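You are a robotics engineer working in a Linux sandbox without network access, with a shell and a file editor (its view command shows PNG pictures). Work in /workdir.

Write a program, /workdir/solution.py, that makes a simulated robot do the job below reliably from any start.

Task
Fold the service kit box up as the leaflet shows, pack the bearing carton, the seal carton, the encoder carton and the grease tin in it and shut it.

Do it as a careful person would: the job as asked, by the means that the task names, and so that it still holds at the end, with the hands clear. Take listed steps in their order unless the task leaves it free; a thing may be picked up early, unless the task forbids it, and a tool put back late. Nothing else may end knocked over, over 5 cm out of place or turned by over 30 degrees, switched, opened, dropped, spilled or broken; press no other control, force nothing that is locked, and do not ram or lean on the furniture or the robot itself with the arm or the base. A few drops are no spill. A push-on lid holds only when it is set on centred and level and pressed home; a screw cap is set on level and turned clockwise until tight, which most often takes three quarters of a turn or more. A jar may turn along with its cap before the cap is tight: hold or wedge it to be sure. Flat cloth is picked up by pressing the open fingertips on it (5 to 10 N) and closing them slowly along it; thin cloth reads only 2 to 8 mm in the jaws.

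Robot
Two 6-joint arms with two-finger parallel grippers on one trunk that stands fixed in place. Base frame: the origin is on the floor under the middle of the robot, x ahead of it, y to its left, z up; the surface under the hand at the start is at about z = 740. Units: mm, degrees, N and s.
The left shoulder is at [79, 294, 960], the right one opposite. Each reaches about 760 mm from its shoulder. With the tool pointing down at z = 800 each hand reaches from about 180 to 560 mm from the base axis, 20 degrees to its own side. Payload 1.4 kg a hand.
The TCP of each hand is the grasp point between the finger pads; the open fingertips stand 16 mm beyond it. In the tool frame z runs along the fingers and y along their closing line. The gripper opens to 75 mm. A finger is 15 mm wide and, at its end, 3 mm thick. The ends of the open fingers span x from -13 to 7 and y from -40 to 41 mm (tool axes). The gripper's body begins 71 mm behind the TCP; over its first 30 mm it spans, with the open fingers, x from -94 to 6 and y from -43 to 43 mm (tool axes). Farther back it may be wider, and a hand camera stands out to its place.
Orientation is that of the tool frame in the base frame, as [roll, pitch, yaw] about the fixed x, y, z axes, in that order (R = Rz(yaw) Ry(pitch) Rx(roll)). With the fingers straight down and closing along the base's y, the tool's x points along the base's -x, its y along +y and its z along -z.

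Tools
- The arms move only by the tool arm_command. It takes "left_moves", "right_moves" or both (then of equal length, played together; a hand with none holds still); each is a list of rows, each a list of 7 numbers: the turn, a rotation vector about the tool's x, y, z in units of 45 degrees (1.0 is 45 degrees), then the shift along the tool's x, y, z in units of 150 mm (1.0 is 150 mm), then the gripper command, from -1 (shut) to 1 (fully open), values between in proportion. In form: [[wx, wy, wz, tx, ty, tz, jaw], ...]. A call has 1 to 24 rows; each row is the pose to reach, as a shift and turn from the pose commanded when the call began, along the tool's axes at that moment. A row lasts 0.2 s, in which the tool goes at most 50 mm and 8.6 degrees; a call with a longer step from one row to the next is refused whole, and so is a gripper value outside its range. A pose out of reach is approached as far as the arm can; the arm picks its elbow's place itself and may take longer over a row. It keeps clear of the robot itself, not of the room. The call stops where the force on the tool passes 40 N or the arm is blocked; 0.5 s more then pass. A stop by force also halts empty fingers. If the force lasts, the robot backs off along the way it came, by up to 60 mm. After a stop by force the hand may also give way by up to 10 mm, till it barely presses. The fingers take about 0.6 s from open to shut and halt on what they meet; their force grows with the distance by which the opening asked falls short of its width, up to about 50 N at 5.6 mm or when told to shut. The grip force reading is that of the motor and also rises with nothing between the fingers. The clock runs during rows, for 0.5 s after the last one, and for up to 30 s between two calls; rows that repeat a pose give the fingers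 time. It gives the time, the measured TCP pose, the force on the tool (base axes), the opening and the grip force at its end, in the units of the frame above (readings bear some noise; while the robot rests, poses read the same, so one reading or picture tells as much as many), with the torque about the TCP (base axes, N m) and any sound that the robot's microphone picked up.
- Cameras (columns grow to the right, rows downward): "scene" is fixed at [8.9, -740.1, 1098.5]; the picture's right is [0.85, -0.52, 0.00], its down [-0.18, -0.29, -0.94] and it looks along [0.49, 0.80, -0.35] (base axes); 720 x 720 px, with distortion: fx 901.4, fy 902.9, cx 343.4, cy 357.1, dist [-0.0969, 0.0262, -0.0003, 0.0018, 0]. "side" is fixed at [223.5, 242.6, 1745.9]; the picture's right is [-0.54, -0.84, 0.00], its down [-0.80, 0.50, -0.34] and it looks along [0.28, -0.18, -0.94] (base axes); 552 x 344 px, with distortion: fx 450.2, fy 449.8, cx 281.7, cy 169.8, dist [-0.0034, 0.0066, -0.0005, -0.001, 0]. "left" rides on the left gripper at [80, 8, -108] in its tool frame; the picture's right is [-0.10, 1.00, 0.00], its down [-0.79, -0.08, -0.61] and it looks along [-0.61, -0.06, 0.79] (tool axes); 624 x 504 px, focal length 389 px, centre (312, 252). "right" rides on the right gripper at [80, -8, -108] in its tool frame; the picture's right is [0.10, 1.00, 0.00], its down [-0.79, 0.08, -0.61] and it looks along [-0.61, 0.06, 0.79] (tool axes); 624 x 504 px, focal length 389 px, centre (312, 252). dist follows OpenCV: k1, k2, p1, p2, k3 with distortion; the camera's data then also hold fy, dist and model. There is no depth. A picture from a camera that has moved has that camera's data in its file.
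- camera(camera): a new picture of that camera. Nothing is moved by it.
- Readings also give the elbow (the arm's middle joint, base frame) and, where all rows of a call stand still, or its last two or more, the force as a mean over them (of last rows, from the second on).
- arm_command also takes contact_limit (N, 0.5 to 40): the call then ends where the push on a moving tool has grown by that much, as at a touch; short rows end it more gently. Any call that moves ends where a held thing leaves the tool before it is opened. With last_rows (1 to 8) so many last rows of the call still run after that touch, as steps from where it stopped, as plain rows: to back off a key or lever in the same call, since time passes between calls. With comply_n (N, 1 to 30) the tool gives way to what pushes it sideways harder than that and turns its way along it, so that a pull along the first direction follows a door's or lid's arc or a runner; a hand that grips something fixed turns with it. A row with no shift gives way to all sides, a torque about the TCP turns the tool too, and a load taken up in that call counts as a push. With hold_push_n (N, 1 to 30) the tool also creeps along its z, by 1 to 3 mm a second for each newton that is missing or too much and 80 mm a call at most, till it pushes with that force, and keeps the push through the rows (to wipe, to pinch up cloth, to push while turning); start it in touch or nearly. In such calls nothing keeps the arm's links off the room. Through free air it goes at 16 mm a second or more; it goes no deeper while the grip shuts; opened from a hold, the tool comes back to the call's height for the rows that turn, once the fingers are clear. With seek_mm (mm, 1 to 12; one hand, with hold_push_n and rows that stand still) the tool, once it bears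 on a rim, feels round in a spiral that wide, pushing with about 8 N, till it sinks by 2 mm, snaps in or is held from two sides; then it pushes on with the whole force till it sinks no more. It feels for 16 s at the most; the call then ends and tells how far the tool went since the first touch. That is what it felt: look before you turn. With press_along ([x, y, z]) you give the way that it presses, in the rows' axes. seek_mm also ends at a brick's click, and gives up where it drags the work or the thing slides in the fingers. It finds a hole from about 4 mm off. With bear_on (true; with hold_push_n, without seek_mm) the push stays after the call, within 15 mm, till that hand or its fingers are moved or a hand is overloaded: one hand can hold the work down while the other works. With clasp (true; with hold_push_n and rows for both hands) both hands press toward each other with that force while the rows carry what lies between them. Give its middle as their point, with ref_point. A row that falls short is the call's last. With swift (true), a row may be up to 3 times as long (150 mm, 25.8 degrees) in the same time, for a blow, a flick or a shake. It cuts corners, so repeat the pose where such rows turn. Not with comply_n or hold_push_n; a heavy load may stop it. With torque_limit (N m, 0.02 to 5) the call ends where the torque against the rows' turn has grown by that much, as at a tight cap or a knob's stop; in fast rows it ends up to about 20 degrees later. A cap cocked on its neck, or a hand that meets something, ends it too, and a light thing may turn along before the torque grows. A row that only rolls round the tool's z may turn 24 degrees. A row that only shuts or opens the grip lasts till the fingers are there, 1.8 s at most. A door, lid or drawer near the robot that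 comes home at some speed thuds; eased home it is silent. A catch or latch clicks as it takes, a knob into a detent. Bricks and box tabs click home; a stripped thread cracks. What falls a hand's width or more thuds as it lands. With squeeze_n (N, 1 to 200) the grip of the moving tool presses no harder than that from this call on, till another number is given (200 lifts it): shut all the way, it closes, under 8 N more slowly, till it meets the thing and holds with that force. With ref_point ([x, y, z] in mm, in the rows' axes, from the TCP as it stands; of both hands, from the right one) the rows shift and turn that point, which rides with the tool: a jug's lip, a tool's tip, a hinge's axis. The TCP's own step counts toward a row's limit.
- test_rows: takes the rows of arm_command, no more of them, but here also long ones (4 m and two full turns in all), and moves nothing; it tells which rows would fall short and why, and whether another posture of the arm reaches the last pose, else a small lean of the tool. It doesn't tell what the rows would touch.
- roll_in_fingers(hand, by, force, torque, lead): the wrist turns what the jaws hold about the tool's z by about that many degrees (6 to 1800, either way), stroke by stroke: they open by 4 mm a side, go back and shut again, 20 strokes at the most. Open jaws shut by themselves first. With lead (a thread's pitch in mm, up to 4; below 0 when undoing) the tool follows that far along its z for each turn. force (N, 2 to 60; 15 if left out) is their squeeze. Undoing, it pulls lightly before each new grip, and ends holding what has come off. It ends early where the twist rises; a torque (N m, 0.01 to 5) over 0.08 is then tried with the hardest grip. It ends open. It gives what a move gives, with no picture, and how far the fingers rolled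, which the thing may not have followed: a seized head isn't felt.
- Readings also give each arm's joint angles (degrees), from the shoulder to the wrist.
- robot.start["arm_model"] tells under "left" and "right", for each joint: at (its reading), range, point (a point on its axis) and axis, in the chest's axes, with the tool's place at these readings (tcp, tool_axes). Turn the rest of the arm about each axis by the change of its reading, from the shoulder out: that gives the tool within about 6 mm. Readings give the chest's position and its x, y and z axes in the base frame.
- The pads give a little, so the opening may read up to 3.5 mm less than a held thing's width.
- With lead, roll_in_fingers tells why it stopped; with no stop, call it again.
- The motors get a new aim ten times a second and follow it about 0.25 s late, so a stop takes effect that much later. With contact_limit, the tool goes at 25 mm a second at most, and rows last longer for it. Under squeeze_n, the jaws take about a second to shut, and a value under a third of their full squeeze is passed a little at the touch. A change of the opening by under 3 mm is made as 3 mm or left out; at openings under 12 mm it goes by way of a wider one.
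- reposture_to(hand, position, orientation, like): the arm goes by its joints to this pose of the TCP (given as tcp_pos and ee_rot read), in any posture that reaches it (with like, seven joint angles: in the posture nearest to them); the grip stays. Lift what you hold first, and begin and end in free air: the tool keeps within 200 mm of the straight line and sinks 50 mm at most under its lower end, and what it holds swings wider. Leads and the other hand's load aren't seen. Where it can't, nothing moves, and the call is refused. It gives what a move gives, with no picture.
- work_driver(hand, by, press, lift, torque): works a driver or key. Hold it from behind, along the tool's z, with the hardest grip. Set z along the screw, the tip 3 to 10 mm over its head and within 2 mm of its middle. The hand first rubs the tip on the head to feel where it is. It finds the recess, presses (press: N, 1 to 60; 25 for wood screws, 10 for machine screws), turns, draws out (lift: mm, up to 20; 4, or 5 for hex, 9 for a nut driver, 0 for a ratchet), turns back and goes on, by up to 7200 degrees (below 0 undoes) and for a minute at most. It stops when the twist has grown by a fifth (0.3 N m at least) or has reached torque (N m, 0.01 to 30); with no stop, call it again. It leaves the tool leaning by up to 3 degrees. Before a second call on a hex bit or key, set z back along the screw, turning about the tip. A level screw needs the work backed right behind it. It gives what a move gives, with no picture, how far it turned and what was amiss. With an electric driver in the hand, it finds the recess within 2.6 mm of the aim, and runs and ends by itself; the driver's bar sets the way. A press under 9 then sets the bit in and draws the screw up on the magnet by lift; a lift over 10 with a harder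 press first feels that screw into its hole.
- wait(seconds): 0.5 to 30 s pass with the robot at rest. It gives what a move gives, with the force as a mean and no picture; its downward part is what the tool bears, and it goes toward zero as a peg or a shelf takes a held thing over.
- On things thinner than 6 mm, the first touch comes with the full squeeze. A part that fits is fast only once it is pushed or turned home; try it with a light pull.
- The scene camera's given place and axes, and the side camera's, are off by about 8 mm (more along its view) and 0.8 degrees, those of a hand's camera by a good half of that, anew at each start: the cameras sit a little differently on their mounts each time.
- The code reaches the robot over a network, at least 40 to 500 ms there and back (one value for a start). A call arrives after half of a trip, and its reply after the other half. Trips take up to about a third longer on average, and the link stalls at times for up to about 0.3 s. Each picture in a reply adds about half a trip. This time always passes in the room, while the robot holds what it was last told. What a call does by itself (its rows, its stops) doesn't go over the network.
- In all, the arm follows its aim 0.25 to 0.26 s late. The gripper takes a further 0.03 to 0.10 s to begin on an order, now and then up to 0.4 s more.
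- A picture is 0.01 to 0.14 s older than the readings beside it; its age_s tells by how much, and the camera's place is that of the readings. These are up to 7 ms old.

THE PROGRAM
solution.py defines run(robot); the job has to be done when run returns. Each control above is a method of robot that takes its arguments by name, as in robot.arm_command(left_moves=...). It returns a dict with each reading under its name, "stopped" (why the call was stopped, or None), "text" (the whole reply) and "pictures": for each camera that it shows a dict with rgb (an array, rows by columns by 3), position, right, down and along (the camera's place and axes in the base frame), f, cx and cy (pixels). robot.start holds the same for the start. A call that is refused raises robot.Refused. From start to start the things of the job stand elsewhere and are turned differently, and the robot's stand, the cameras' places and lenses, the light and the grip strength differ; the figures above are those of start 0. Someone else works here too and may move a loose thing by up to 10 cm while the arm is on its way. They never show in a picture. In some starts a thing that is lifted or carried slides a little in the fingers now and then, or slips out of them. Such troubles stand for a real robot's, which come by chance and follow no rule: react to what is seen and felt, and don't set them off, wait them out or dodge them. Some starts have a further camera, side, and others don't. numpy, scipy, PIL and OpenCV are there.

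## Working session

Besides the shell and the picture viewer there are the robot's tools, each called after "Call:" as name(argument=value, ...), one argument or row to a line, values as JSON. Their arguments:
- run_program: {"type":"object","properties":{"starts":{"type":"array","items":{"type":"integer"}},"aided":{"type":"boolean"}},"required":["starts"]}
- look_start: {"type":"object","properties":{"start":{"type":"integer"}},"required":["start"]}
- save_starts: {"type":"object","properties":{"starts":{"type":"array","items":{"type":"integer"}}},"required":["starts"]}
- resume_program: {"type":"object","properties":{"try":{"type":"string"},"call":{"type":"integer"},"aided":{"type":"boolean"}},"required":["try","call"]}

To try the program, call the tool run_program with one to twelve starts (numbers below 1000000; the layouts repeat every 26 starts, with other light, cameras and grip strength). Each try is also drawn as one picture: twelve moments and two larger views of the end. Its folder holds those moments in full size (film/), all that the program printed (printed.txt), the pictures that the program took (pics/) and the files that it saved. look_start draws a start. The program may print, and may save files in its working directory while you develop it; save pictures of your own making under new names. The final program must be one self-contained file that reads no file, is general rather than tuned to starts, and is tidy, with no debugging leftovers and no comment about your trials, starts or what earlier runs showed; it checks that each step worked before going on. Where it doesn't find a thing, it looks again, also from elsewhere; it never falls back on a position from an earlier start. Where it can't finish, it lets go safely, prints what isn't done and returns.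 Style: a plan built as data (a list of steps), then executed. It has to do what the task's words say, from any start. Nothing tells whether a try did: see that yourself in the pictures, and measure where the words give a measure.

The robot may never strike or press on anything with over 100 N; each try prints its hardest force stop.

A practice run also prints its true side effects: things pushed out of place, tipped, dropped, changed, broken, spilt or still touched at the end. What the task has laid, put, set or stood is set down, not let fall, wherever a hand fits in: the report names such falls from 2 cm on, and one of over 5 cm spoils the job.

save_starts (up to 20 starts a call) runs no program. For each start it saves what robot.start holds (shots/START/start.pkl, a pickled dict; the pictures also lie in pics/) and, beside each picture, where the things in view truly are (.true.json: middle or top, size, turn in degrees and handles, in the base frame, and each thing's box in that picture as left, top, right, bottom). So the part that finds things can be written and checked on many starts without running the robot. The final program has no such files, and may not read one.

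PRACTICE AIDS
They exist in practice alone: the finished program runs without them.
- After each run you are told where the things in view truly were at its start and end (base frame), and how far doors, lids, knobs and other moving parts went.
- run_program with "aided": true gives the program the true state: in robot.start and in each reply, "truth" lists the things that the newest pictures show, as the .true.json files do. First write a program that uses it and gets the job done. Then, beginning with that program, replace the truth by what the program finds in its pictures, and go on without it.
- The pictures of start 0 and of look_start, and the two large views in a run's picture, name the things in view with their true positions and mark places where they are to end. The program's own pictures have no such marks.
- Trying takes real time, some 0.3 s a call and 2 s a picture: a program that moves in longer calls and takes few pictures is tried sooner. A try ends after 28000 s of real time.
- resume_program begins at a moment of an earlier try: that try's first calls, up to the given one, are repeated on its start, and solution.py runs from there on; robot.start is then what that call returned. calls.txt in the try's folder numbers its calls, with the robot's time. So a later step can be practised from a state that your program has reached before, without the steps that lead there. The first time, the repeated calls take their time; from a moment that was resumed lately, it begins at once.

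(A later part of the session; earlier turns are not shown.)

```bash
cd /workdir/dev; cat p2_robot.py p3_box.py
```

```text
# ------------------------------------------------------------------ motion

OPEN, TIP = 75.0, 16.0
WORK_MIDDLE = vec(400, 0, 750)
MOST_GIVE = 102.0  # an arm that trails its command by much more counts as blocked


def true_pose(hand, q, error):
    """The TCP's pose, given the errors of the six readings and of the arm's mount."""
    tcp, axes = forward(hand, q + error[:6])
    tilt = turned_by(error[9:12])
    return (tcp - WORK_MIDDLE) @ tilt.T + WORK_MIDDLE + error[6:9], tilt @ axes


class Trouble(Exception):
    """A step did not go as planned."""


@dataclass
class Goal:
    """A point of the tool, where it is to be, and the force it is to exert there."""
    point: np.ndarray
    axes: np.ndarray
    jaw: float
    offset: np.ndarray = field(default_factory=lambda: vec(0, 0, TIP))
    force: np.ndarray = field(default_factory=lambda: np.zeros(3))
    moment: np.ndarray = field(default_factory=lambda: np.zeros(3))

    @property
    def tcp(self):
        return self.point - apply(self.axes, self.offset)

    @classmethod
    def stack(cls, goals):
        return cls(*(np.array([getattr(g, f.name) for g in goals], float) for f in fields(cls)))

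    def slack(self, **changes):
        return replace(self, force=0 * self.force, moment=0 * self.moment, **changes)

    def shifted(self, by, **changes):
        return replace(self, point=self.point + by, **changes)

    def toward(self, other, share):
        mix = lambda a, b: a + (b - a) * share
        offset = mix(self.offset, other.offset)
        axes = self.axes @ turned_by(turn_of(self.axes.T @ other.axes) * share)
        return Goal(mix(self.point, other.point), axes, mix(self.jaw, other.jaw), offset,
                    mix(self.force, other.force), mix(self.moment, other.moment))


class Arm:
    """One arm: what it was last told, what it reads, and how far the readings are off."""

    def __init__(self, name, reply):
        self.name = name
        self.error = np.zeros(12)
        self.read(reply)
        self.commanded = (self.read_tcp, self.read_axes)
        self.jaw = min(self.width, OPEN)
        self.settle()

    def read(self, reply):
        get = lambda key: np.array(reply[f"{self.name}_{key}"], float)
        self.read_tcp = get("tcp_pos")
        self.read_axes = Rotation.from_euler("xyz", get("ee_rot"), degrees=True).as_matrix()
        self.q = inverse(self.name, self.read_tcp, self.read_axes)
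        self.width, self.grip = float(get("grip_width")), float(get("finger_force"))
        self.load = get("ft_force")

    def pose(self):
        return true_pose(self.name, self.q, self.error)

    def at(self, offset=(0, 0, TIP)):
        tcp, axes = self.pose()
        return tcp + axes @ np.asarray(offset, float)

    def settle(self):
        """Take the commanded pose as the start of the next path."""
        tcp, axes = true_pose(self.name, inverse(self.name, *self.commanded), self.error)
        self.goal = Goal(tcp + TIP * axes[:, 2], axes, self.jaw)

    def demands(self, goal):
        """The joint readings at a goal, how much farther the joints are sent for its force, and the way that this asks of the TCP."""
        back = turned_by(-self.error[9:])
        tcp, point = ((p - WORK_MIDDLE - self.error[6:9]) @ back.T + WORK_MIDDLE for p in (goal.tcp, goal.point))
        q = inverse(self.name, tcp, back @ goal.axes)
        turns, give = yielding(self.name, q, point, goal.force, goal.moment)
        return q - self.error[:6], turns * (MOST_GIVE / np.maximum(give, MOST_GIVE))[..., None], give

    def joints_for(self, goal):
        return sum(self.demands(goal)[:2])


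class Body:
    """Both arms and the cameras."""

    def __init__(self, robot):
        self.robot = robot
        self.reply = robot.start
        self.arms = {h: Arm(h, robot.start) for h in HANDS}
        self.sounds = []

    def picture(self, camera):
        return self.robot.camera(camera=camera)["pictures"][camera]

    def stay(self, hand, reply):
        """Command the pose that a hand reads, so that its next rows begin from a known one."""
        with suppress(self.robot.Refused):
            self.robot.reposture_to(hand=hand, position=reply[f"{hand}_tcp_pos"], orientation=reply[f"{hand}_ee_rot"],
                                    like=reply[f"{hand}_joint angles"])

    def paced(self, stops, step, turn):
        """Rows through the stops, given as (joint angles, jaw) per hand, none of them too long."""
        rows = {h: [(inverse(h, *self.arms[h].commanded), self.arms[h].jaw)] for h in stops}
        for k in range(max(map(len, stops.values()))):
            legs = {h: (rows[h][-1], s[min(k, len(s) - 1)]) for h, s in stops.items()}
            count = 1
            for h, ((a, _), (b, _)) in legs.items():
                tcp, axes = forward(h, np.clip(np.linspace(a, b, 21), JOINT_LOW, JOINT_HIGH))
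                turns = turn_of(axes[:-1].transpose(0, 2, 1) @ axes[1:])
                count = max(count, math.ceil(20 * np.linalg.norm(np.diff(tcp, axis=0), axis=1).max() / step),
                            math.ceil(20 * np.linalg.norm(turns, axis=1).max() / turn))
            for h, ((a, jaw_a), (b, jaw_b)) in legs.items():
                rows[h] += zip(np.linspace(a, b, count + 1)[1:], np.linspace(jaw_a, jaw_b, count + 1)[1:])
        return {h: r[1:] for h, r in rows.items()}

    def play(self, stops, step=45.0, turn=8.0, carrying=False, **options):
        """Run the hands through their stops together. True if they got to the end."""
        while all(stops.values()):
            rows, moves, last = self.paced(stops, step, turn), {}, {}
            for h, r in rows.items():
                tcp0, axes0 = self.arms[h].commanded
                moves[f"{h}_moves"] = []
                for q, jaw in r[:24]:
                    tcp, axes = forward(h, np.clip(q, JOINT_LOW, JOINT_HIGH))
                    row = [*turn_of(axes0.T @ axes) / 45, *axes0.T @ (tcp - tcp0) / 150,
                           np.clip(2 * jaw / OPEN - 1, -1, 1)]
                    moves[f"{h}_moves"].append([float(x) for x in row])
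                    last[h] = (tcp, axes), jaw
            self.reply = reply = self.robot.arm_command(**moves, **options)
            self.sounds += re.findall(r"click|thud|crack", "".join(re.findall(r"heard:.*", reply["text"])))
            short = [h for h in rows if f"{h} hand out of reach" in reply["text"]]
            for h, arm in self.arms.items():
                arm.read(reply)
                if h in rows:
                    arm.commanded, arm.jaw = last[h]
                    if reply["stopped"] or h in short:
                        arm.commanded = (arm.read_tcp, arm.read_axes)
            for h in short * (not reply["stopped"]):
                self.stay(h, reply)
            slipped = re.search(r"row (\d+).*held thing left", reply["stopped"] or "")
            if short or reply["stopped"] and (carrying or not slipped):
                for h in rows:
                    self.arms[h].settle()
                return False
            done = min(int(slipped[1]), len(r) - 1) if slipped else 24
            stops = {h: r[done:] for h, r in rows.items()}
        return True

    def follow(self, paths, step=30.0, turn=6.0, hold=0, **options):
        """Move the hands through their goals together, on straight lines."""
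        stops = {h: [] for h in paths}
        for k in range(max(map(len, paths.values()))):
            legs = {h: (self.arms[h].goal, p[min(k, len(p) - 1)]) for h, p in paths.items()}
            count = 1
            for h, (a, b) in legs.items():
                (p0, r0), (p1, r1) = (forward(h, self.arms[h].joints_for(g)) for g in (a, b))
                count = max(count, math.ceil(np.linalg.norm(p1 - p0) / step),
                            math.ceil(np.linalg.norm(turn_of(r0.T @ r1)) / turn))
            for h, (a, b) in legs.items():
                goals = [a.toward(b, (i + 1) / count) for i in range(count)]
                stops[h] += [(self.arms[h].joints_for(g), g.jaw) for g in goals]
                self.arms[h].goal = b
        return self.play({h: s + s[-1:] * hold for h, s in stops.items()}, 48.0, 8.4, **options)

    def move(self, hand, *goals, **options):
        return self.follow({hand: goals}, **options)


# ---------------------------------------------------------- the box's shape
# Box frame: origin in the middle of the floor, u across, v toward the lid.

TABLE, CARD = 740.0, 3.0
HALF_U, HALF_V, WALL = 91.5, 81.6, 53.0
EAR_V, ROLL_V, LID_V, FLAP_V, WING_U = 78.2, 141.5, 134.6, 287.4, 87.0


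@dataclass
class Panel:
    parent: str
    pivot: np.ndarray
    axis: np.ndarray
    outline: np.ndarray


def make_panels():
    def panel(parent, pivot, axis, outline):
        points = np.array([(*p, 0) for p in outline], float)
        if np.cross(points, np.roll(points, -1, 0))[:, 2].sum() < 0:
            points = points[::-1]
        return Panel(parent, vec(*pivot, 0), np.asarray(axis, float), points)

    def both_halves(half):
        return half + [(-u, v) for u, v in reversed(half)]

    panels = {
        "floor": panel("", (0, 0), EX, both_halves([(HALF_U, -HALF_V), (HALF_U, HALF_V)])),
        "front": panel("floor", (0, -HALF_V), -EX, both_halves([(HALF_U, -HALF_V), (HALF_U, -LID_V)])),
        "top": panel("front", (0, -LID_V), -EX, both_halves([(89, -LID_V), (89, -ROLL_V)])),
        "inner": panel("top", (0, -ROLL_V), -EX, both_halves(
            [(89, -ROLL_V), (86.5, -192.2), (68, -192.2), (66, -195), (36, -195), (34, -192.2)])),
        "back": panel("floor", (0, HALF_V), EX, both_halves([(HALF_U, HALF_V), (HALF_U, LID_V)])),
        "lid": panel("back", (0, LID_V), EX, both_halves([(WING_U, LID_V), (WING_U, FLAP_V)])),
        "flap": panel("lid", (0, FLAP_V), EX, both_halves([(82, FLAP_V), (70, 331.8)])),
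    }
    ear = [(94, EAR_V), (142.6, EAR_V), (142.6, 118.7), (132.6, 139), (94, 139)]
    wing = [(WING_U, 140.5), (102.5, 148), (119, 167.2), (130.8, 192), (130.8, 264.5), (WING_U, 282)]
    for s, mark in ((1, "+"), (-1, "-")):
        side = [(HALF_U, -EAR_V), (HALF_U + WALL, -EAR_V), (HALF_U + WALL, EAR_V), (HALF_U, EAR_V)]
        panels["side" + mark] = panel("floor", (s * HALF_U, 0), -s * EY, [(s * u, v) for u, v in side])
        panels["wing" + mark] = panel("lid", (s * WING_U, 0), -s * EY, [(s * u, v) for u, v in wing])
        for t, end in ((-1, "front"), (1, "back")):
            panels[f"{end} ear{mark}"] = panel("side" + mark, (0, t * EAR_V), t * EX, [(s * u, t * v) for u, v in ear])
    return panels


PANELS = make_panels()


def edge_samples(spacing=5.0):
    """Points along the panels' edges: panel index, place, direction."""
    rows = []
    for k, p in enumerate(PANELS.values()):
        for a, b in zip(p.outline, np.roll(p.outline, -1, 0)):
            count = int(np.linalg.norm(b - a) / spacing)
            rows += [(k, a + (b - a) * (i + 0.5) / count, unit(b - a)) for i in range(count)]
    return [np.array(column) for column in zip(*rows)]


def blank_map():
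    """The panel that each cell of the flat blank belongs to, four cells to the millimetre."""
    cells = np.full((2800, 2800), 255, np.uint8)
    for k, p in enumerate(PANELS.values()):
        cv2.fillPoly(cells, [(4 * p.outline[:, 1::-1] + 1400).round().astype(np.int32)], k)
    return cells


EDGE_PANEL, EDGE_PLACE, EDGE_ALONG = edge_samples()
BLANK_MAP = blank_map()


@dataclass
class Box:
    """Where the box lies and how far each crease is folded."""
    centre: np.ndarray
    yaw: float
    angles: dict = field(default_factory=lambda: dict.fromkeys(PANELS, 0.0))

    @property
    def axes(self):
        return rot(EZ, self.yaw)

    def at(self, u, v, height=0.0):
        """A place given from the floor's upper face."""
        return vec(*self.centre, TABLE + CARD) + self.axes @ vec(u, v, height)

    def folded(self, angles):
        return replace(self, angles={**self.angles, **angles})

    def toward(self, other, share):
        return replace(self, centre=self.centre + (other.centre - self.centre) * share, yaw=self.yaw + (other.yaw - self.yaw) * share)

    def distance(self, other):
        """About how far its ends have to go."""
        return np.linalg.norm(other.centre - self.centre) + 3 * abs(wrap(other.yaw - self.yaw))

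    def holds(self, point):
        return bool((np.abs((point - self.at(0, 0)) @ self.axes)[:2] < (HALF_U - 12, HALF_V - 12)).all())

    def outline(self):
        """Points along the edges of all panels."""
        return np.concatenate([EDGE_PLACE[EDGE_PANEL == k][::3] @ r.T + t for k, (r, t) in enumerate(list(self.frames().values())[1:])])

    def frames(self):
        out = {"": (self.axes, vec(*self.centre, TABLE + CARD / 2))}
        for name, p in PANELS.items():
            (r, t), own = out[p.parent], rot(p.axis, self.angles[name])
            out[name] = r @ own, t + r @ (p.pivot - own @ p.pivot)
        return out

    def on(self, name, u, v, height=0.0):
        """Where a point of the flat blank has gone with its panel."""
        r, t = self.frames()[name]
        return r @ vec(u, v, height) + t

    def solids(self):
        """The corners of each panel, given from the box's foot."""
        frames = replace(self, centre=np.zeros(2), yaw=0.0).frames()
        return [(1, (np.vstack([p.outline - CARD / 2 * EZ, p.outline + CARD / 2 * EZ]) @ frames[n][0].T + frames[n][1] - TABLE * EZ))
                for n, p in PANELS.items()]

    def first_hit(self, origin, rays):
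        """After how many of its lengths each ray meets the card."""
        nearest = np.full(rays.shape[:-1], np.inf)
        for k, (r, t) in enumerate(list(self.frames().values())[1:]):
            start, ahead = (origin - t) @ r, rays @ r
            for level in (-CARD / 2, CARD / 2):
                far = (level - start[2]) / (ahead[..., 2] + 1e-9)
                cell = np.clip(4 * (start[:2] + far[..., None] * ahead[..., :2]) + 1400.5, 0, 2799).astype(int)
                nearest = np.where((BLANK_MAP[cell[..., 0], cell[..., 1]] == k) & (far > 0), np.minimum(nearest, far), nearest)
        return nearest
```

```bash
cd /workdir/dev; cat p6_plan.py p7_job.py | head -c 29500
```

```text
# ---------------------------------------------------------------- planning

@dataclass
class Block:
    """Something in the room that the arms keep clear of."""
    centre: np.ndarray
    axes: np.ndarray
    half: np.ndarray

    def gaps(self, points):
        beyond = np.maximum(np.abs((points - self.centre) @ self.axes) - self.half, 0)
        return np.sqrt((beyond * beyond).sum(-1))


def panel_blocks(box, without=()):
    blocks = []
    for name, (r, t) in list(box.frames().items())[1:]:
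        low, high = PANELS[name].outline.min(0), PANELS[name].outline.max(0)
        if name not in without:
            blocks.append(Block(r @ (low + high) / 2 + t, r, (high - low + CARD * EZ) / 2))
    return blocks


@dataclass
class Way:
    """One way for a hand to do its part: the poses it passes, and how unwelcome the way is."""
    hand: str
    goals: list
    cost: float = 0.0
    detail: object = None
    balls: np.ndarray = None


def unease(gap, scale=8.0):
    """Small where there is room to spare, and prohibitive where there is none."""
    return np.exp(-np.maximum(gap, 0) / scale) * 3 + (gap < 0) * (10 - gap)


PROHIBITIVE = 10.0
REST = {"left": vec(5, 8, 88, 80, 0, 0), "right": vec(-5, 8, 88, 80, 0, 0)}


def other(hand):
    return HANDS[1 - HANDS.index(hand)]


def self_unease(told):
    return unease(trunk_gap(told) - 6) + unease(ball_gaps(told, told, HAND, UPPER) - 10)


def room_unease(points, blocks, part=BEYOND_TIPS):
    points, radii = points[..., part, :], RADII[part]
    gaps = points[..., 2] - TABLE
    for block in blocks:
        gaps = np.minimum(gaps, block.gaps(points))
    return unease((gaps - radii).min(-1) - 2, 5.0)


def off_table(points, edge):
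    """Whether a fingertip that is to bear on the table is beyond its edge."""
    return ((points[..., TIPS, 2] < TABLE + 8) & (points[..., TIPS, 0] < edge + 4)).any((-1, -2))


def strain(arm, goals):
    """How near the joints come to their ends, and the arm to being blocked, over a row of goals."""
    slack, turns, give = arm.demands(goals)
    room = np.minimum(joint_room(slack + turns), joint_room(slack)).min(-1)
    return unease(room - 3, 6.0) + unease(1.22 * MOST_GIVE - give.max(-1), 20.0), slack + turns


def stacked(ways):
    return Goal.stack([Goal.stack(w.goals) for w in ways])


def rank(body, ways, blocks, edge, most=300):
    """The ways that are in reach and clear of everything, the best first."""
    ranked = []
    for hand in HANDS:
        own = [w for w in ways if w.hand == hand]
        if not own:
            continue
        goals = stacked(own)
        cost, told = strain(body.arms[hand], goals)
        cost += [w.cost for w in own]
        keep = np.array([k for k in np.argsort(cost)[:2 * most] if cost[k] < PROHIBITIVE], int)
        if len(keep):
            points = [balls(hand, q[keep], goals.jaw[keep]) for q in (told, inverse(hand, goals.tcp, goals.axes))]
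            cost = cost[keep] + self_unease(points[0]).max(1) + room_unease(points[1], blocks).max(1)
            cost += PROHIBITIVE * off_table(points[1], edge)
            ranked += [replace(own[k], cost=c, balls=np.concatenate([p, q]))
                       for k, c, p, q in zip(keep, cost, *points) if c < PROHIBITIVE]
    return sorted(ranked, key=lambda w: w.cost)[:most]


def strain_elsewhere(arm, ways, box, places):
    """The least strain on an arm if the box, and its ways with it, lay at each of the places (x, y, yaw)."""
    own = [w for w in ways if w.hand == arm.name]
    own = own[::len(own) // 60 | 1]
    goals, costs = stacked(own), []
    for part in np.array_split(places, len(places) // 60 + 1):
        turn = rot(EZ, part[:, 2] - box.yaw)[:, None, None]
        point = apply(turn, goals.point - vec(*box.centre, 0)) + (part * (1, 1, 0))[:, None, None]
        moved = Goal(point, turn @ goals.axes, goals.jaw, goals.offset, apply(turn, goals.force), apply(turn, goals.moment))
        costs.append((strain(arm, moved)[0] + [w.cost for w in own]).min(1))
    return np.concatenate(costs)


def best_pair(workers, helpers, extra):
    """The two ways, one for each hand, that go together best."""
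    best, lowest = None, np.inf
    for worker in workers:
        costs = np.array([worker.cost + w.cost + extra(worker, w) if w.hand != worker.hand else np.inf for w in helpers])
        able = np.nonzero(costs < min(lowest, PROHIBITIVE))[0]
        if len(able):
            theirs = np.array([helpers[k].balls for k in able])
            gaps = np.min([ball_gaps(own, theirs, OUTERMOST, OUTERMOST) for own in worker.balls], (0, 2))
            costs = costs[able] + unease(gaps - 10, 12.0)
            if costs.min() < min(lowest, PROHIBITIVE):
                helper, lowest = helpers[able[costs.argmin()]], costs.min()
                best = replace(worker, cost=lowest - helper.cost), helper
    if best is None:
        raise Trouble("the two hands do not both get there")
    return best


def route(body, hand, end, jaw, blocks):
    """Joint angles to pass on a clear way to `end`, or None."""
    arm, idle = body.arms[hand], body.arms[other(hand)]
    start, chance = inverse(hand, *arm.commanded), np.random.default_rng(0)
    still = balls(idle.name, np.array([idle.q, inverse(idle.name, *idle.commanded)]), vec(idle.jaw, idle.jaw))

    def trouble(q):
        told, true = balls(hand, q, jaw), balls(hand, q + arm.error[:6], jaw) + arm.error[6:9]
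        crowding = unease(ball_gaps(told[..., None, :, :], still, OUTERMOST, OUTERMOST).min(-1) - 12)
        return self_unease(told) + crowding + room_unease(true, blocks, np.s_[:])

    def excess(q):
        """Only near its ends may the way be as tight as they are."""
        allowed = 1.5
        for tight, pose in zip(trouble(np.array([start, end])), (start, end)):
            near = np.linalg.norm(forward(hand, q)[0] - forward(hand, pose)[0], axis=-1) < 25
            allowed = np.maximum(allowed, (tight + 0.5) * near)
        return trouble(q) - allowed

    raised = lambda q, by: q + by * vec(0, -1, 0.1, 0.9, 0, 0)
    tries = [[(start, end)], [(raised(start, a), raised(end, b)) for a, b in product((6, 12, 20, 30), repeat=2)]]
    for spread in (8, 12, 25, 40):
        tries.append([tuple(raised(q, 14) + chance.normal(0, spread, 6) * (0.7, 0.5, 0.6, 0.8, 0.7, 1) for q in (start, end))
                      for _ in range(30)])
    for vias in tries:
        corners = np.clip([(start, *via, end) for via in vias], JOINT_LOW + 1, JOINT_HIGH - 1)
        worst = excess(np.linspace(corners[:, :-1], corners[:, 1:], 12, axis=2)).max((1, 2))
        length = np.abs(np.diff(corners, axis=1)).max(2).sum(1)
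        for k in np.argsort(worst + length / 60):
            if worst[k] <= 0 and excess(np.linspace(corners[k, :-1], corners[k, 1:], 60, axis=1)).max() <= 0.3:
                return [q for q, before in zip(corners[k, 1:], corners[k]) if np.abs(q - before).max() > 0.1] or [end]
    return None


# ----------------------------------------------------------------- the job

LEVEL = vec(1, 1, 0)
LOST = 0.25  # the misfit above which the box is searched for
# Where the left hand looks round from: its place, its camera's side, its lean and its roll. The right hand mirrors it.
SURVEY = (((390, 150, 990), 180, 20, 0), ((330, 280, 990), 235, 15, 0), ((330, 240, 900), 120, 5, -15), ((400, 130, 880), 190, 12, -25))


class Job:
    """The robot, what it believes about the room, and the moves that all steps share."""

    def __init__(self, robot):
        self.body = Body(robot)
        self.arms = self.body.arms
        self.belief = Belief(self.body)
        self.fixed = [name for name in robot.start["pictures"] if name not in HANDS]
        self.things, self.held, self.edge = {}, {}, 0.0

    @property
    def box(self):
        return self.belief.box

    def look(self, *cameras, folds=None, moved=2.0):
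        """See where the box is, which may have moved a little, and how far the creases named in `folds` are folded.
        If the pictures speak against the result, the fixed cameras are asked too, and then the box is searched for."""
        belief, folds = self.belief, folds or {}
        views = [belief.view(name) for name in dict.fromkeys(cameras + ("scene",) * bool(folds))]
        before = belief.x.copy(), belief.cov.copy()
        if belief.follow(views, folds, moved) < LOST:
            return views
        views += [belief.view(name) for name in self.fixed if name not in [view.name for view in views]]
        for searching in ([], [view for view in views if view.name in self.fixed], views):
            belief.x, belief.cov = before[0].copy(), before[1].copy()
            if searching:
                belief.search(searching, [self.box], 140, 40)
            if belief.follow(views, folds, 5) < LOST:
                return views
        belief.x, belief.cov = before
        belief.refresh(views)
        raise Trouble("the box does not look as it should")

    def lookouts(self, places):
        """Take the hands to such of the places as are free, one after another."""
        for (place, facing, lean, roll), (hand, s) in product(places, zip(HANDS, (1, -1))):
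            goal = Goal(vec(*place) * (1, s, 1), tool_axes(s * facing, lean, s * roll), OPEN, np.zeros(3))
            if rank(self.body, [Way(hand, [goal])], self.blocks(), self.edge) and self.go(hand, self.arms[hand].joints_for(goal), OPEN):
                yield hand

    def look_round(self):
        """Pictures from the survey's places."""
        for hand in self.lookouts(SURVEY):
            view = self.belief.view(hand)
            self.belief.fit(view, (40, 24, 16, 10, 6, 4, 3))
            self.belief.refresh([view])
            yield view

    def review(self, creases):
        """After trouble: see with all cameras where the box lies and what became of the creases in work."""
        self.look(*self.fixed, *self.lookouts(SURVEY[:1]), folds=creases, moved=8)

    def survey(self):
        """Find the blank, learn from it how far the arms and cameras are off, and find what else is on the table."""
        belief = self.belief
        views = [belief.view(name, picture) for name, picture in self.body.robot.start["pictures"].items()]
        belief.search(views, [Box(vec(430, 0), yaw) for yaw in (0, 180)], 260, 88)
        views += self.look_round()
        belief.refresh(views)
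        self.edge = table_edge(views)
        self.things["leaflet"] = find_leaflet(views, self.edge)
        for name in SIZES:
            self.spot(name, views)
        return views

    def spot(self, name, views, near=WORK_MIDDLE, span=640):
        """Note where pictures show a thing. False if they don't."""
        thing = find_thing(views, name, near, span, TABLE)
        if thing and self.box.holds(thing.centre):
            thing = find_thing(views, name, thing.centre, 12, TABLE + CARD)
        if thing:
            self.things[name] = thing
        return bool(thing)

    def find(self, name):
        """Find a thing anew: from where the cameras are, and else from the survey's places."""
        if not self.spot(name, [self.belief.view(camera) for camera in (*self.fixed, *HANDS)]):
            if not any(self.spot(name, [view]) for view in self.look_round()):
                raise Trouble("it is not found")

    def blocks(self, without=(), box=None):
        things = [block for name, block in self.things.items() if name not in without]
        return panel_blocks(box or self.box, without) + things

    def plan(self, ways, box, without=()):
        ways = rank(self.body, ways, self.blocks(without, box), self.edge)
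        if not ways:
            raise Trouble("it is out of reach")
        return ways

    def go(self, hand, end, jaw):
        """The jaws close before the way, or open after it."""
        arm, held = self.arms[hand], self.held.get(hand)
        blocks, narrow = [replace(b, half=b.half + 22 * bool(held)) for b in self.blocks([held])], min(jaw, arm.jaw)
        way = route(self.body, hand, end, arm.width if held else narrow, blocks)
        if way is None:
            return False
        stops = [(inverse(hand, *arm.commanded), narrow)] * int(narrow < arm.jaw) + [(q, narrow) for q in way]
        if not self.body.play({hand: stops + [(end, jaw)] * int(narrow < jaw)}, carrying=bool(held)):
            raise Trouble(f"the {hand} arm was stopped on its way")
        arm.settle()
        return True

    def rest(self, hand):
        arm = self.arms[hand]
        if np.abs(inverse(hand, *arm.commanded) - REST[hand]).max() > 1:
            if not self.go(hand, REST[hand], arm.jaw if self.held.get(hand) else OPEN):
                raise Trouble(f"the {hand} arm has no clear way back")

    def travel(self, hand, goal):
        """Through free air to a goal."""
        end = self.arms[hand].joints_for(goal)
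        if not self.go(hand, end, goal.jaw):
            self.rest(hand)
            if not self.go(hand, end, goal.jaw):
                raise Trouble(f"the {hand} arm has no clear way there")
        self.arms[hand].goal = goal

    def make_room(self, way):
        """Take the other arm back if it stands near where this one is to work."""
        idle = self.arms[other(way.hand)]
        if ball_gaps(way.balls, balls(idle.name, idle.q, idle.jaw)).min() < 70:
            self.rest(idle.name)

    def approach(self, way):
        """Go to where a way begins, and see whether the box still lies as it did."""
        before = self.box
        self.travel(way.hand, way.goals[0])
        self.look(way.hand)
        if before.distance(self.box) > 25:
            raise Trouble("the box is not where it was")

    def move(self, hand, *goals, **options):
        self.follow({hand: goals}, **options)

    def follow(self, paths, **options):
        if not self.body.follow(paths, **options):
            raise Trouble(self.body.reply["stopped"] or "a pose was out of reach")

    def land(self, hand, touching, pressing):
        """Come down gently on something hard."""
        self.move(hand, touching.shifted(6 * EZ), step=15)
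        self.move(hand, touching, touching.toward(pressing, 0.4), step=5)
        self.move(hand, pressing, step=12)

    def miss(self, hand, goal):
        return goal.point - self.arms[hand].at(goal.offset)

    def aim(self, hand, goal, within=1.2):
        """Go to a goal and take out what the joints' friction leaves. Returns that correction."""
        arm, told = self.arms[hand], goal
        self.move(hand, goal, step=20)
        for _ in range(2):
            miss = self.miss(hand, goal)
            if np.linalg.norm(miss) < within:
                break
            told = told.shifted(0.8 * miss, axes=turned_by(0.6 * turn_of(goal.axes @ arm.pose()[1].T)) @ told.axes)
            self.move(hand, told)
        return told.point - goal.point

    def track(self, goals, shifts, gain=0.6, **options):
        """Go to one goal a hand. `shifts` gathers what the hands named in it fall short by."""
        self.follow({h: [g.shifted(shifts.get(h, 0))] for h, g in goals.items()}, **options)
        for h in shifts.keys() & goals.keys():
            shift = shifts[h] + gain * self.miss(h, goals[h])
            shifts[h] = shift * 25 / max(np.linalg.norm(shift), 25)

    def let_go(self):
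        """Set down what is held, ease off, open and take both hands back."""
        for hand, arm in self.arms.items():
            arm.commanded = (arm.read_tcp, arm.read_axes)
            arm.settle()
            if self.held.pop(hand, None) and arm.width > 20:
                self.body.move(hand, arm.goal.shifted((TABLE - arm.at()[2]) * EZ), step=10, contact_limit=12)
            eased, rise = replace(arm.goal, jaw=min(arm.width + 24, OPEN)), np.clip(TABLE + 150 - arm.at()[2], 0, 90)
            back = eased.shifted(-0.5 * rise * eased.axes[:, 2])
            self.body.move(hand, eased, eased, back, back.shifted(0.6 * rise * EZ))
        for hand in HANDS + HANDS:
            self.go(hand, REST[hand], OPEN)


@dataclass
class Step:
    """A line of the plan. It offers ways for a working hand and for a helping one, does its work by the
    best of them, and is done when its panel stays folded by `least` degrees. It aims at `angle`."""
    name: str
    angle: float = 0.0
    least: float = 0.0
    comfort = 4.5  # the cost of its ways above which a better place for the box is sought

    def __str__(self):
        return f"{type(self).__name__.lower()} {self.name}"

    def done(self, job):
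        return job.box.angles[self.name] > self.least

    def outcome(self, box):
        return box.folded({self.name: max(self.angle, box.angles[self.name])})

    def touched(self):
        return family(self.name)

    def creases(self):
        """The creases that it bends, and the angles between which they may come to rest."""
        return {self.name: (-5, 110)}

    def prepare(self, job):
        pass

    def helpers(self, job, box):
        return []

    def mismatch(self, worker, helper):
        return 0.0

    def choose(self, job, box):
        workers, helpers = job.plan(self.workers(job, box), box, self.touched()), self.helpers(job, box)
        if not helpers:
            return workers[:1]
        return best_pair(workers[:30], self.rank_helpers(job, helpers, box), self.mismatch)

    def rank_helpers(self, job, ways, box):
        return job.plan(ways, box)


class Crease:
    """A place on a crease, and the hand's stance over it: jaws across the crease."""

    def __init__(self, box, name, along, camera=1, lean=0.0):
        panel = PANELS[name]
        r, t = box.frames()[panel.parent]
        self.name, self.stance, self.camera, self.lean = name, (along, camera, lean), camera, lean
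        self.point = r @ (panel.pivot + along * np.abs(panel.axis)) + t
        self.axis, self.up = r @ panel.axis, r[:, 2]
        self.out = np.cross(self.up, self.axis)
        self.upright = np.column_stack([camera * self.axis, -camera * self.out, -self.up]) @ rot(EY, -lean)

    def on(self, box):
        return Crease(box, self.name, *self.stance)

    def ray(self, angle):
        return self.out * cosd(angle) + self.up * sind(angle)

    def axes(self, roll):
        """The hand's body rolls toward the inside of the fold."""
        return rot(self.axis, roll) @ self.upright

    def inner_tip(self, width):
        return tip_point(self.lean, self.camera * width / 2)

    def outer_tip(self, width):
        return tip_point(self.lean, -self.camera * width / 2)


def stances(box, name, places, leans=(-25, -10, 0, 15, 30, 42)):
    for along, camera, lean in product(places, (1, -1), leans):
        crease = Crease(box, name, along, camera, lean)
        for hand in HANDS:
            yield hand, crease, 0.4 * abs(lean - 10) / 30


def crease_moment(name, angle):
    """N mm that it takes to fold a crease this far."""
    length = np.ptp(PANELS[name].outline @ PANELS[name].axis)
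    stiffness = 0.025 if name == "top" else 0.04 if PANELS[name].axis[0] else 0.092
    return length * min(stiffness * min(angle, 0.38 * angle + 10.5), 2.0)


SPRING_BACK = 0.65  # the share of a fold beyond its elastic part that stays


def overfold(rest):
    """How far a crease has to go for it to spring back to `rest`."""
    return rest / SPRING_BACK + 17


# ----------------------------------------------------------- holding the box

def tip_point(lean, across=0.0):
    """The corner of the fingertips that touches first."""
    return vec(np.interp(lean, (-5, 5), (-5, 6)), across, TIP)


def pin_ways(box, spots, push=np.zeros(3)):
    """Ways to press the open fingertips on card that lies flat. A spot is u, v and the force."""
    ways = []
    for facing, lean in product(range(0, 360, 24), (-20, 0, 18, 32, 43)):
        axes = tool_axes(box.yaw + facing, lean)
        for (u, v, weight), hand in product(spots, HANDS):
            down = Goal(box.at(u, v), axes, OPEN, tip_point(lean), -weight * EZ)
            ways.append(Way(hand, [down.slack().shifted(75 * EZ), bracing(down, push), down], abs(lean - 10) / 100, (u, v)))
    return ways


def pin(job, way):
    job.approach(way)
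    down = replace(way.goals[-1], point=job.box.at(*way.detail))
    job.move(way.hand, down.slack().shifted(8 * EZ), down.slack(), down, step=20)
    miss = job.miss(way.hand, down)
    if abs(miss[2]) > 12:
        raise Trouble("the holding hand did not land on the card")
    return down.shifted(-miss * LEVEL)


def unpin(job, hand, down):
    job.move(hand, down.slack(), down.slack().shifted(75 * EZ), step=40)


def bracing(down, force):
    """The holding hand's goal while the other one pushes on the box with `force`."""
    return replace(down, force=down.force - 0.7 * force * LEVEL)


def braced(job, hand, path, shift, down, **options):
    """One hand works while the other one holds against it. Returns how far the first falls short."""
    job.follow({hand: [g.shifted(shift) for g in path], other(hand): [bracing(down, g.force) for g in path]}, **options)
    return job.miss(hand, path[-1])


UPRIGHT = 12.0


def wall_grip(crease, box, jaw, beyond=0.0):
    """Fingers on both faces of a standing wall. They hold it up to `beyond` degrees nearer to upright."""
    crease, angle = crease.on(box), min(box.angles[crease.name] + beyond, 90)
    return Goal(crease.point + 24 * crease.ray(angle), crease.axes(angle - 90), jaw)


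def drawn_back(goal, by):
    return goal.shifted(-by * goal.axes[:, 2], jaw=36)


def hold_ways(box, places):
    ways = []
    for name in places:
        for hand, crease, cost in stances(box, name, places[name]):
            grip = wall_grip(crease, box, 36, UPRIGHT)
            ways.append(Way(hand, [grip.shifted(60 * EZ), grip], cost, crease))
    return ways


def hold(job, way):
    """Take the box by a wall. Returns the hand's goal."""
    job.approach(way)
    grip = wall_grip(way.detail, job.box, 36, UPRIGHT)
    grip = grip.shifted(job.aim(way.hand, grip.shifted(40 * EZ)))
    job.move(way.hand, grip, step=20)
    job.move(way.hand, replace(grip, jaw=0), hold=3, squeeze_n=35)
    return replace(grip, jaw=0)


def release(job, hand, grip):
    free = grip.slack(jaw=36)
    job.move(hand, grip.slack(), free, free, free.shifted(60 * EZ))
```

```bash
cd /workdir/dev; cat p6_plan.py p7_job.py | tail -c +29501; cat p7a_slide.py
```

```text
# --------------------------------------------------------- sliding the box

def carried(goal, box, there):
    """A goal that has moved with the box."""
    turn = rot(EZ, there.yaw - box.yaw)
    return replace(goal, point=there.at(0, 0) + turn @ (goal.point - box.at(0, 0)), axes=turn @ goal.axes)


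HANDLES = {"side+": (-35, 0, 35), "side-": (-35, 0, 35), "wing+": (225,), "wing-": (225,), "flap": (0,)}


def slide(job, goal):
    """Take the box by a panel that stands up, and slide it to a place or a part of the way."""
    box = job.box
    walls = {n: places for n, places in HANDLES.items() if box.angles[n] > 55 and ("side" in n or box.angles["back"] < 5)}
    grips = job.plan(hold_ways(box, walls), box, walls) if walls else []
    for share in (1, 0.6, 0.3):
        there = box.toward(goal, share)
        later = lambda w: [carried(g, box, b) for g in w.goals for b in (box.toward(there, 0.5), there)]
        ways = [replace(w, goals=w.goals + later(w), cost=w.cost + 2 * ("side" not in w.detail.name)) for w in grips]
        ways = rank(job.body, ways, list(job.things.values()), job.edge)
        if ways:
            break
    else:
        raise Trouble("the box cannot be slid")
    way, hand = ways[0], ways[0].hand
    job.note("slide", hand, way.detail.name, way.detail.stance, "%.1f" % way.cost)
    job.rest(other(hand))
    hold(job, way)
    end = wall_grip(way.detail, there, 0, UPRIGHT).shifted(-job.miss(hand, wall_grip(way.detail, job.box, 0, UPRIGHT)))
    job.move(hand, end, step=15, turn=3)
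    release(job, hand, end.shifted(job.aim(hand, end, 2.5)))
    job.belief.expect_place(there, 10)
    job.look(hand, "scene")
    turn = rot(EZ, job.box.yaw - box.yaw)
    for thing in job.things.values():
        if box.holds(thing.centre):
            thing.centre, thing.axes = job.box.at(0, 0) + turn @ (thing.centre - box.at(0, 0)), turn @ thing.axes


def crowding(job, box, there):
    """How unwelcome a place for the box is, for the table's edge and what stands in the way."""
    def overlaps(b):
        points = b.outline()
        gaps = [t.gaps(points * LEVEL + (TABLE + 2) * EZ).min() for t in job.things.values() if not box.holds(t.centre)]
        return np.array(gaps)

    fixed = np.array([name not in CELLS for name, t in job.things.items() if not box.holds(t.centre)])
    least = np.min([overlaps(box.toward(there, share)) for share in (0.25, 0.5, 0.75, 1)], 0)
    struck = least < np.minimum(overlaps(box) - 1, np.where(fixed, 25, 8))
    points = there.outline()
    overhang = min(there.centre[0] - 65, points[:, 0].mean() - 70) < job.edge or points[:, 0].min() < 175
    return (struck * np.where(fixed, PROHIBITIVE, 1.5)).sum() + PROHIBITIVE * overhang


GOOD_ENOUGH = 4.5


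def effort(job, step, box):
    """The chosen ways for a step, and their cost."""
    try:
        ways = step.choose(job, box)
    except Trouble:
        return 2 * PROHIBITIVE, None
    return sum(w.cost for w in ways), ways


def rough_effort(job, step, box, places):
    """A quick estimate of a step's cost with the box at each of the places."""
    workers, helpers = step.workers(job, box), step.helpers(job, box)
    costs = [strain_elsewhere(job.arms[h], workers, box, places) for h in HANDS]
    if helpers:
        costs = [c + strain_elsewhere(job.arms[other(h)], helpers, box, places) for c, h in zip(costs, HANDS)]
    return np.minimum(*costs)


def better_place(job, steps, present):
    """A place for the box that suits the next step, and if it can be those after it."""
    box = job.box
    if all(box.angles[name] < 55 for name in HANDLES):
        return None
    places = np.array(list(product(range(330, 520, 25), range(-160, 161, 40), np.arange(-45, 46, 15) + 180 * round(box.yaw / 180))), float)
    boxes = [replace(box, centre=p[:2], yaw=p[2]) for p in places]
    extra = np.array([crowding(job, box, b) + box.distance(b) / 250 for b in boxes])
    keep = np.nonzero(extra < PROHIBITIVE)[0]
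    rough, later = rough_effort(job, steps[0], box, places[keep]), steps[0].outcome(box)
    keep, rough = keep[rough < PROHIBITIVE], rough[rough < PROHIBITIVE]
    if not len(keep):
        return None
    for step in steps[1:4]:
        extra[keep] += 0.3 * np.minimum(rough_effort(job, step, later, places[keep]), 2 * GOOD_ENOUGH)
        later = step.outcome(later)
    best, lowest, tried = None, np.inf, []
    for k in keep[np.argsort(rough + extra[keep])]:
        if len(tried) >= (8 if best else 25):
            break
        if all(boxes[k].distance(b) > 45 for b in tried):
            tried.append(boxes[k])
            cost = effort(job, steps[0], boxes[k])[0]
            if cost < min(0.75 * present, PROHIBITIVE) and cost + extra[k] < lowest:
                best, lowest = boxes[k], cost + extra[k]
    return best


def arrange(job, steps):
    """Ways for the first of the steps. The box is slid to a better place first if they are awkward."""
    cost, ways = effort(job, steps[0], job.box)
    for allowed in steps[0].comfort + vec(0, 2, 4, 5):
        there = better_place(job, steps, cost) if cost > allowed else None
        if there is None:
            break
        job.note("awkward", steps[0], "%.1f" % cost, "to", there.centre, there.yaw)
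        slide(job, there)
        cost, ways = effort(job, steps[0], job.box)
    if ways is None:
        raise Trouble("it is out of reach")
    job.note("==", steps[0], [(w.hand, getattr(w.detail, "stance", None) or str(w.detail)[-24:], round(float(w.cost), 1)) for w in ways])
    job.make_room(ways[-1])
    return ways
```

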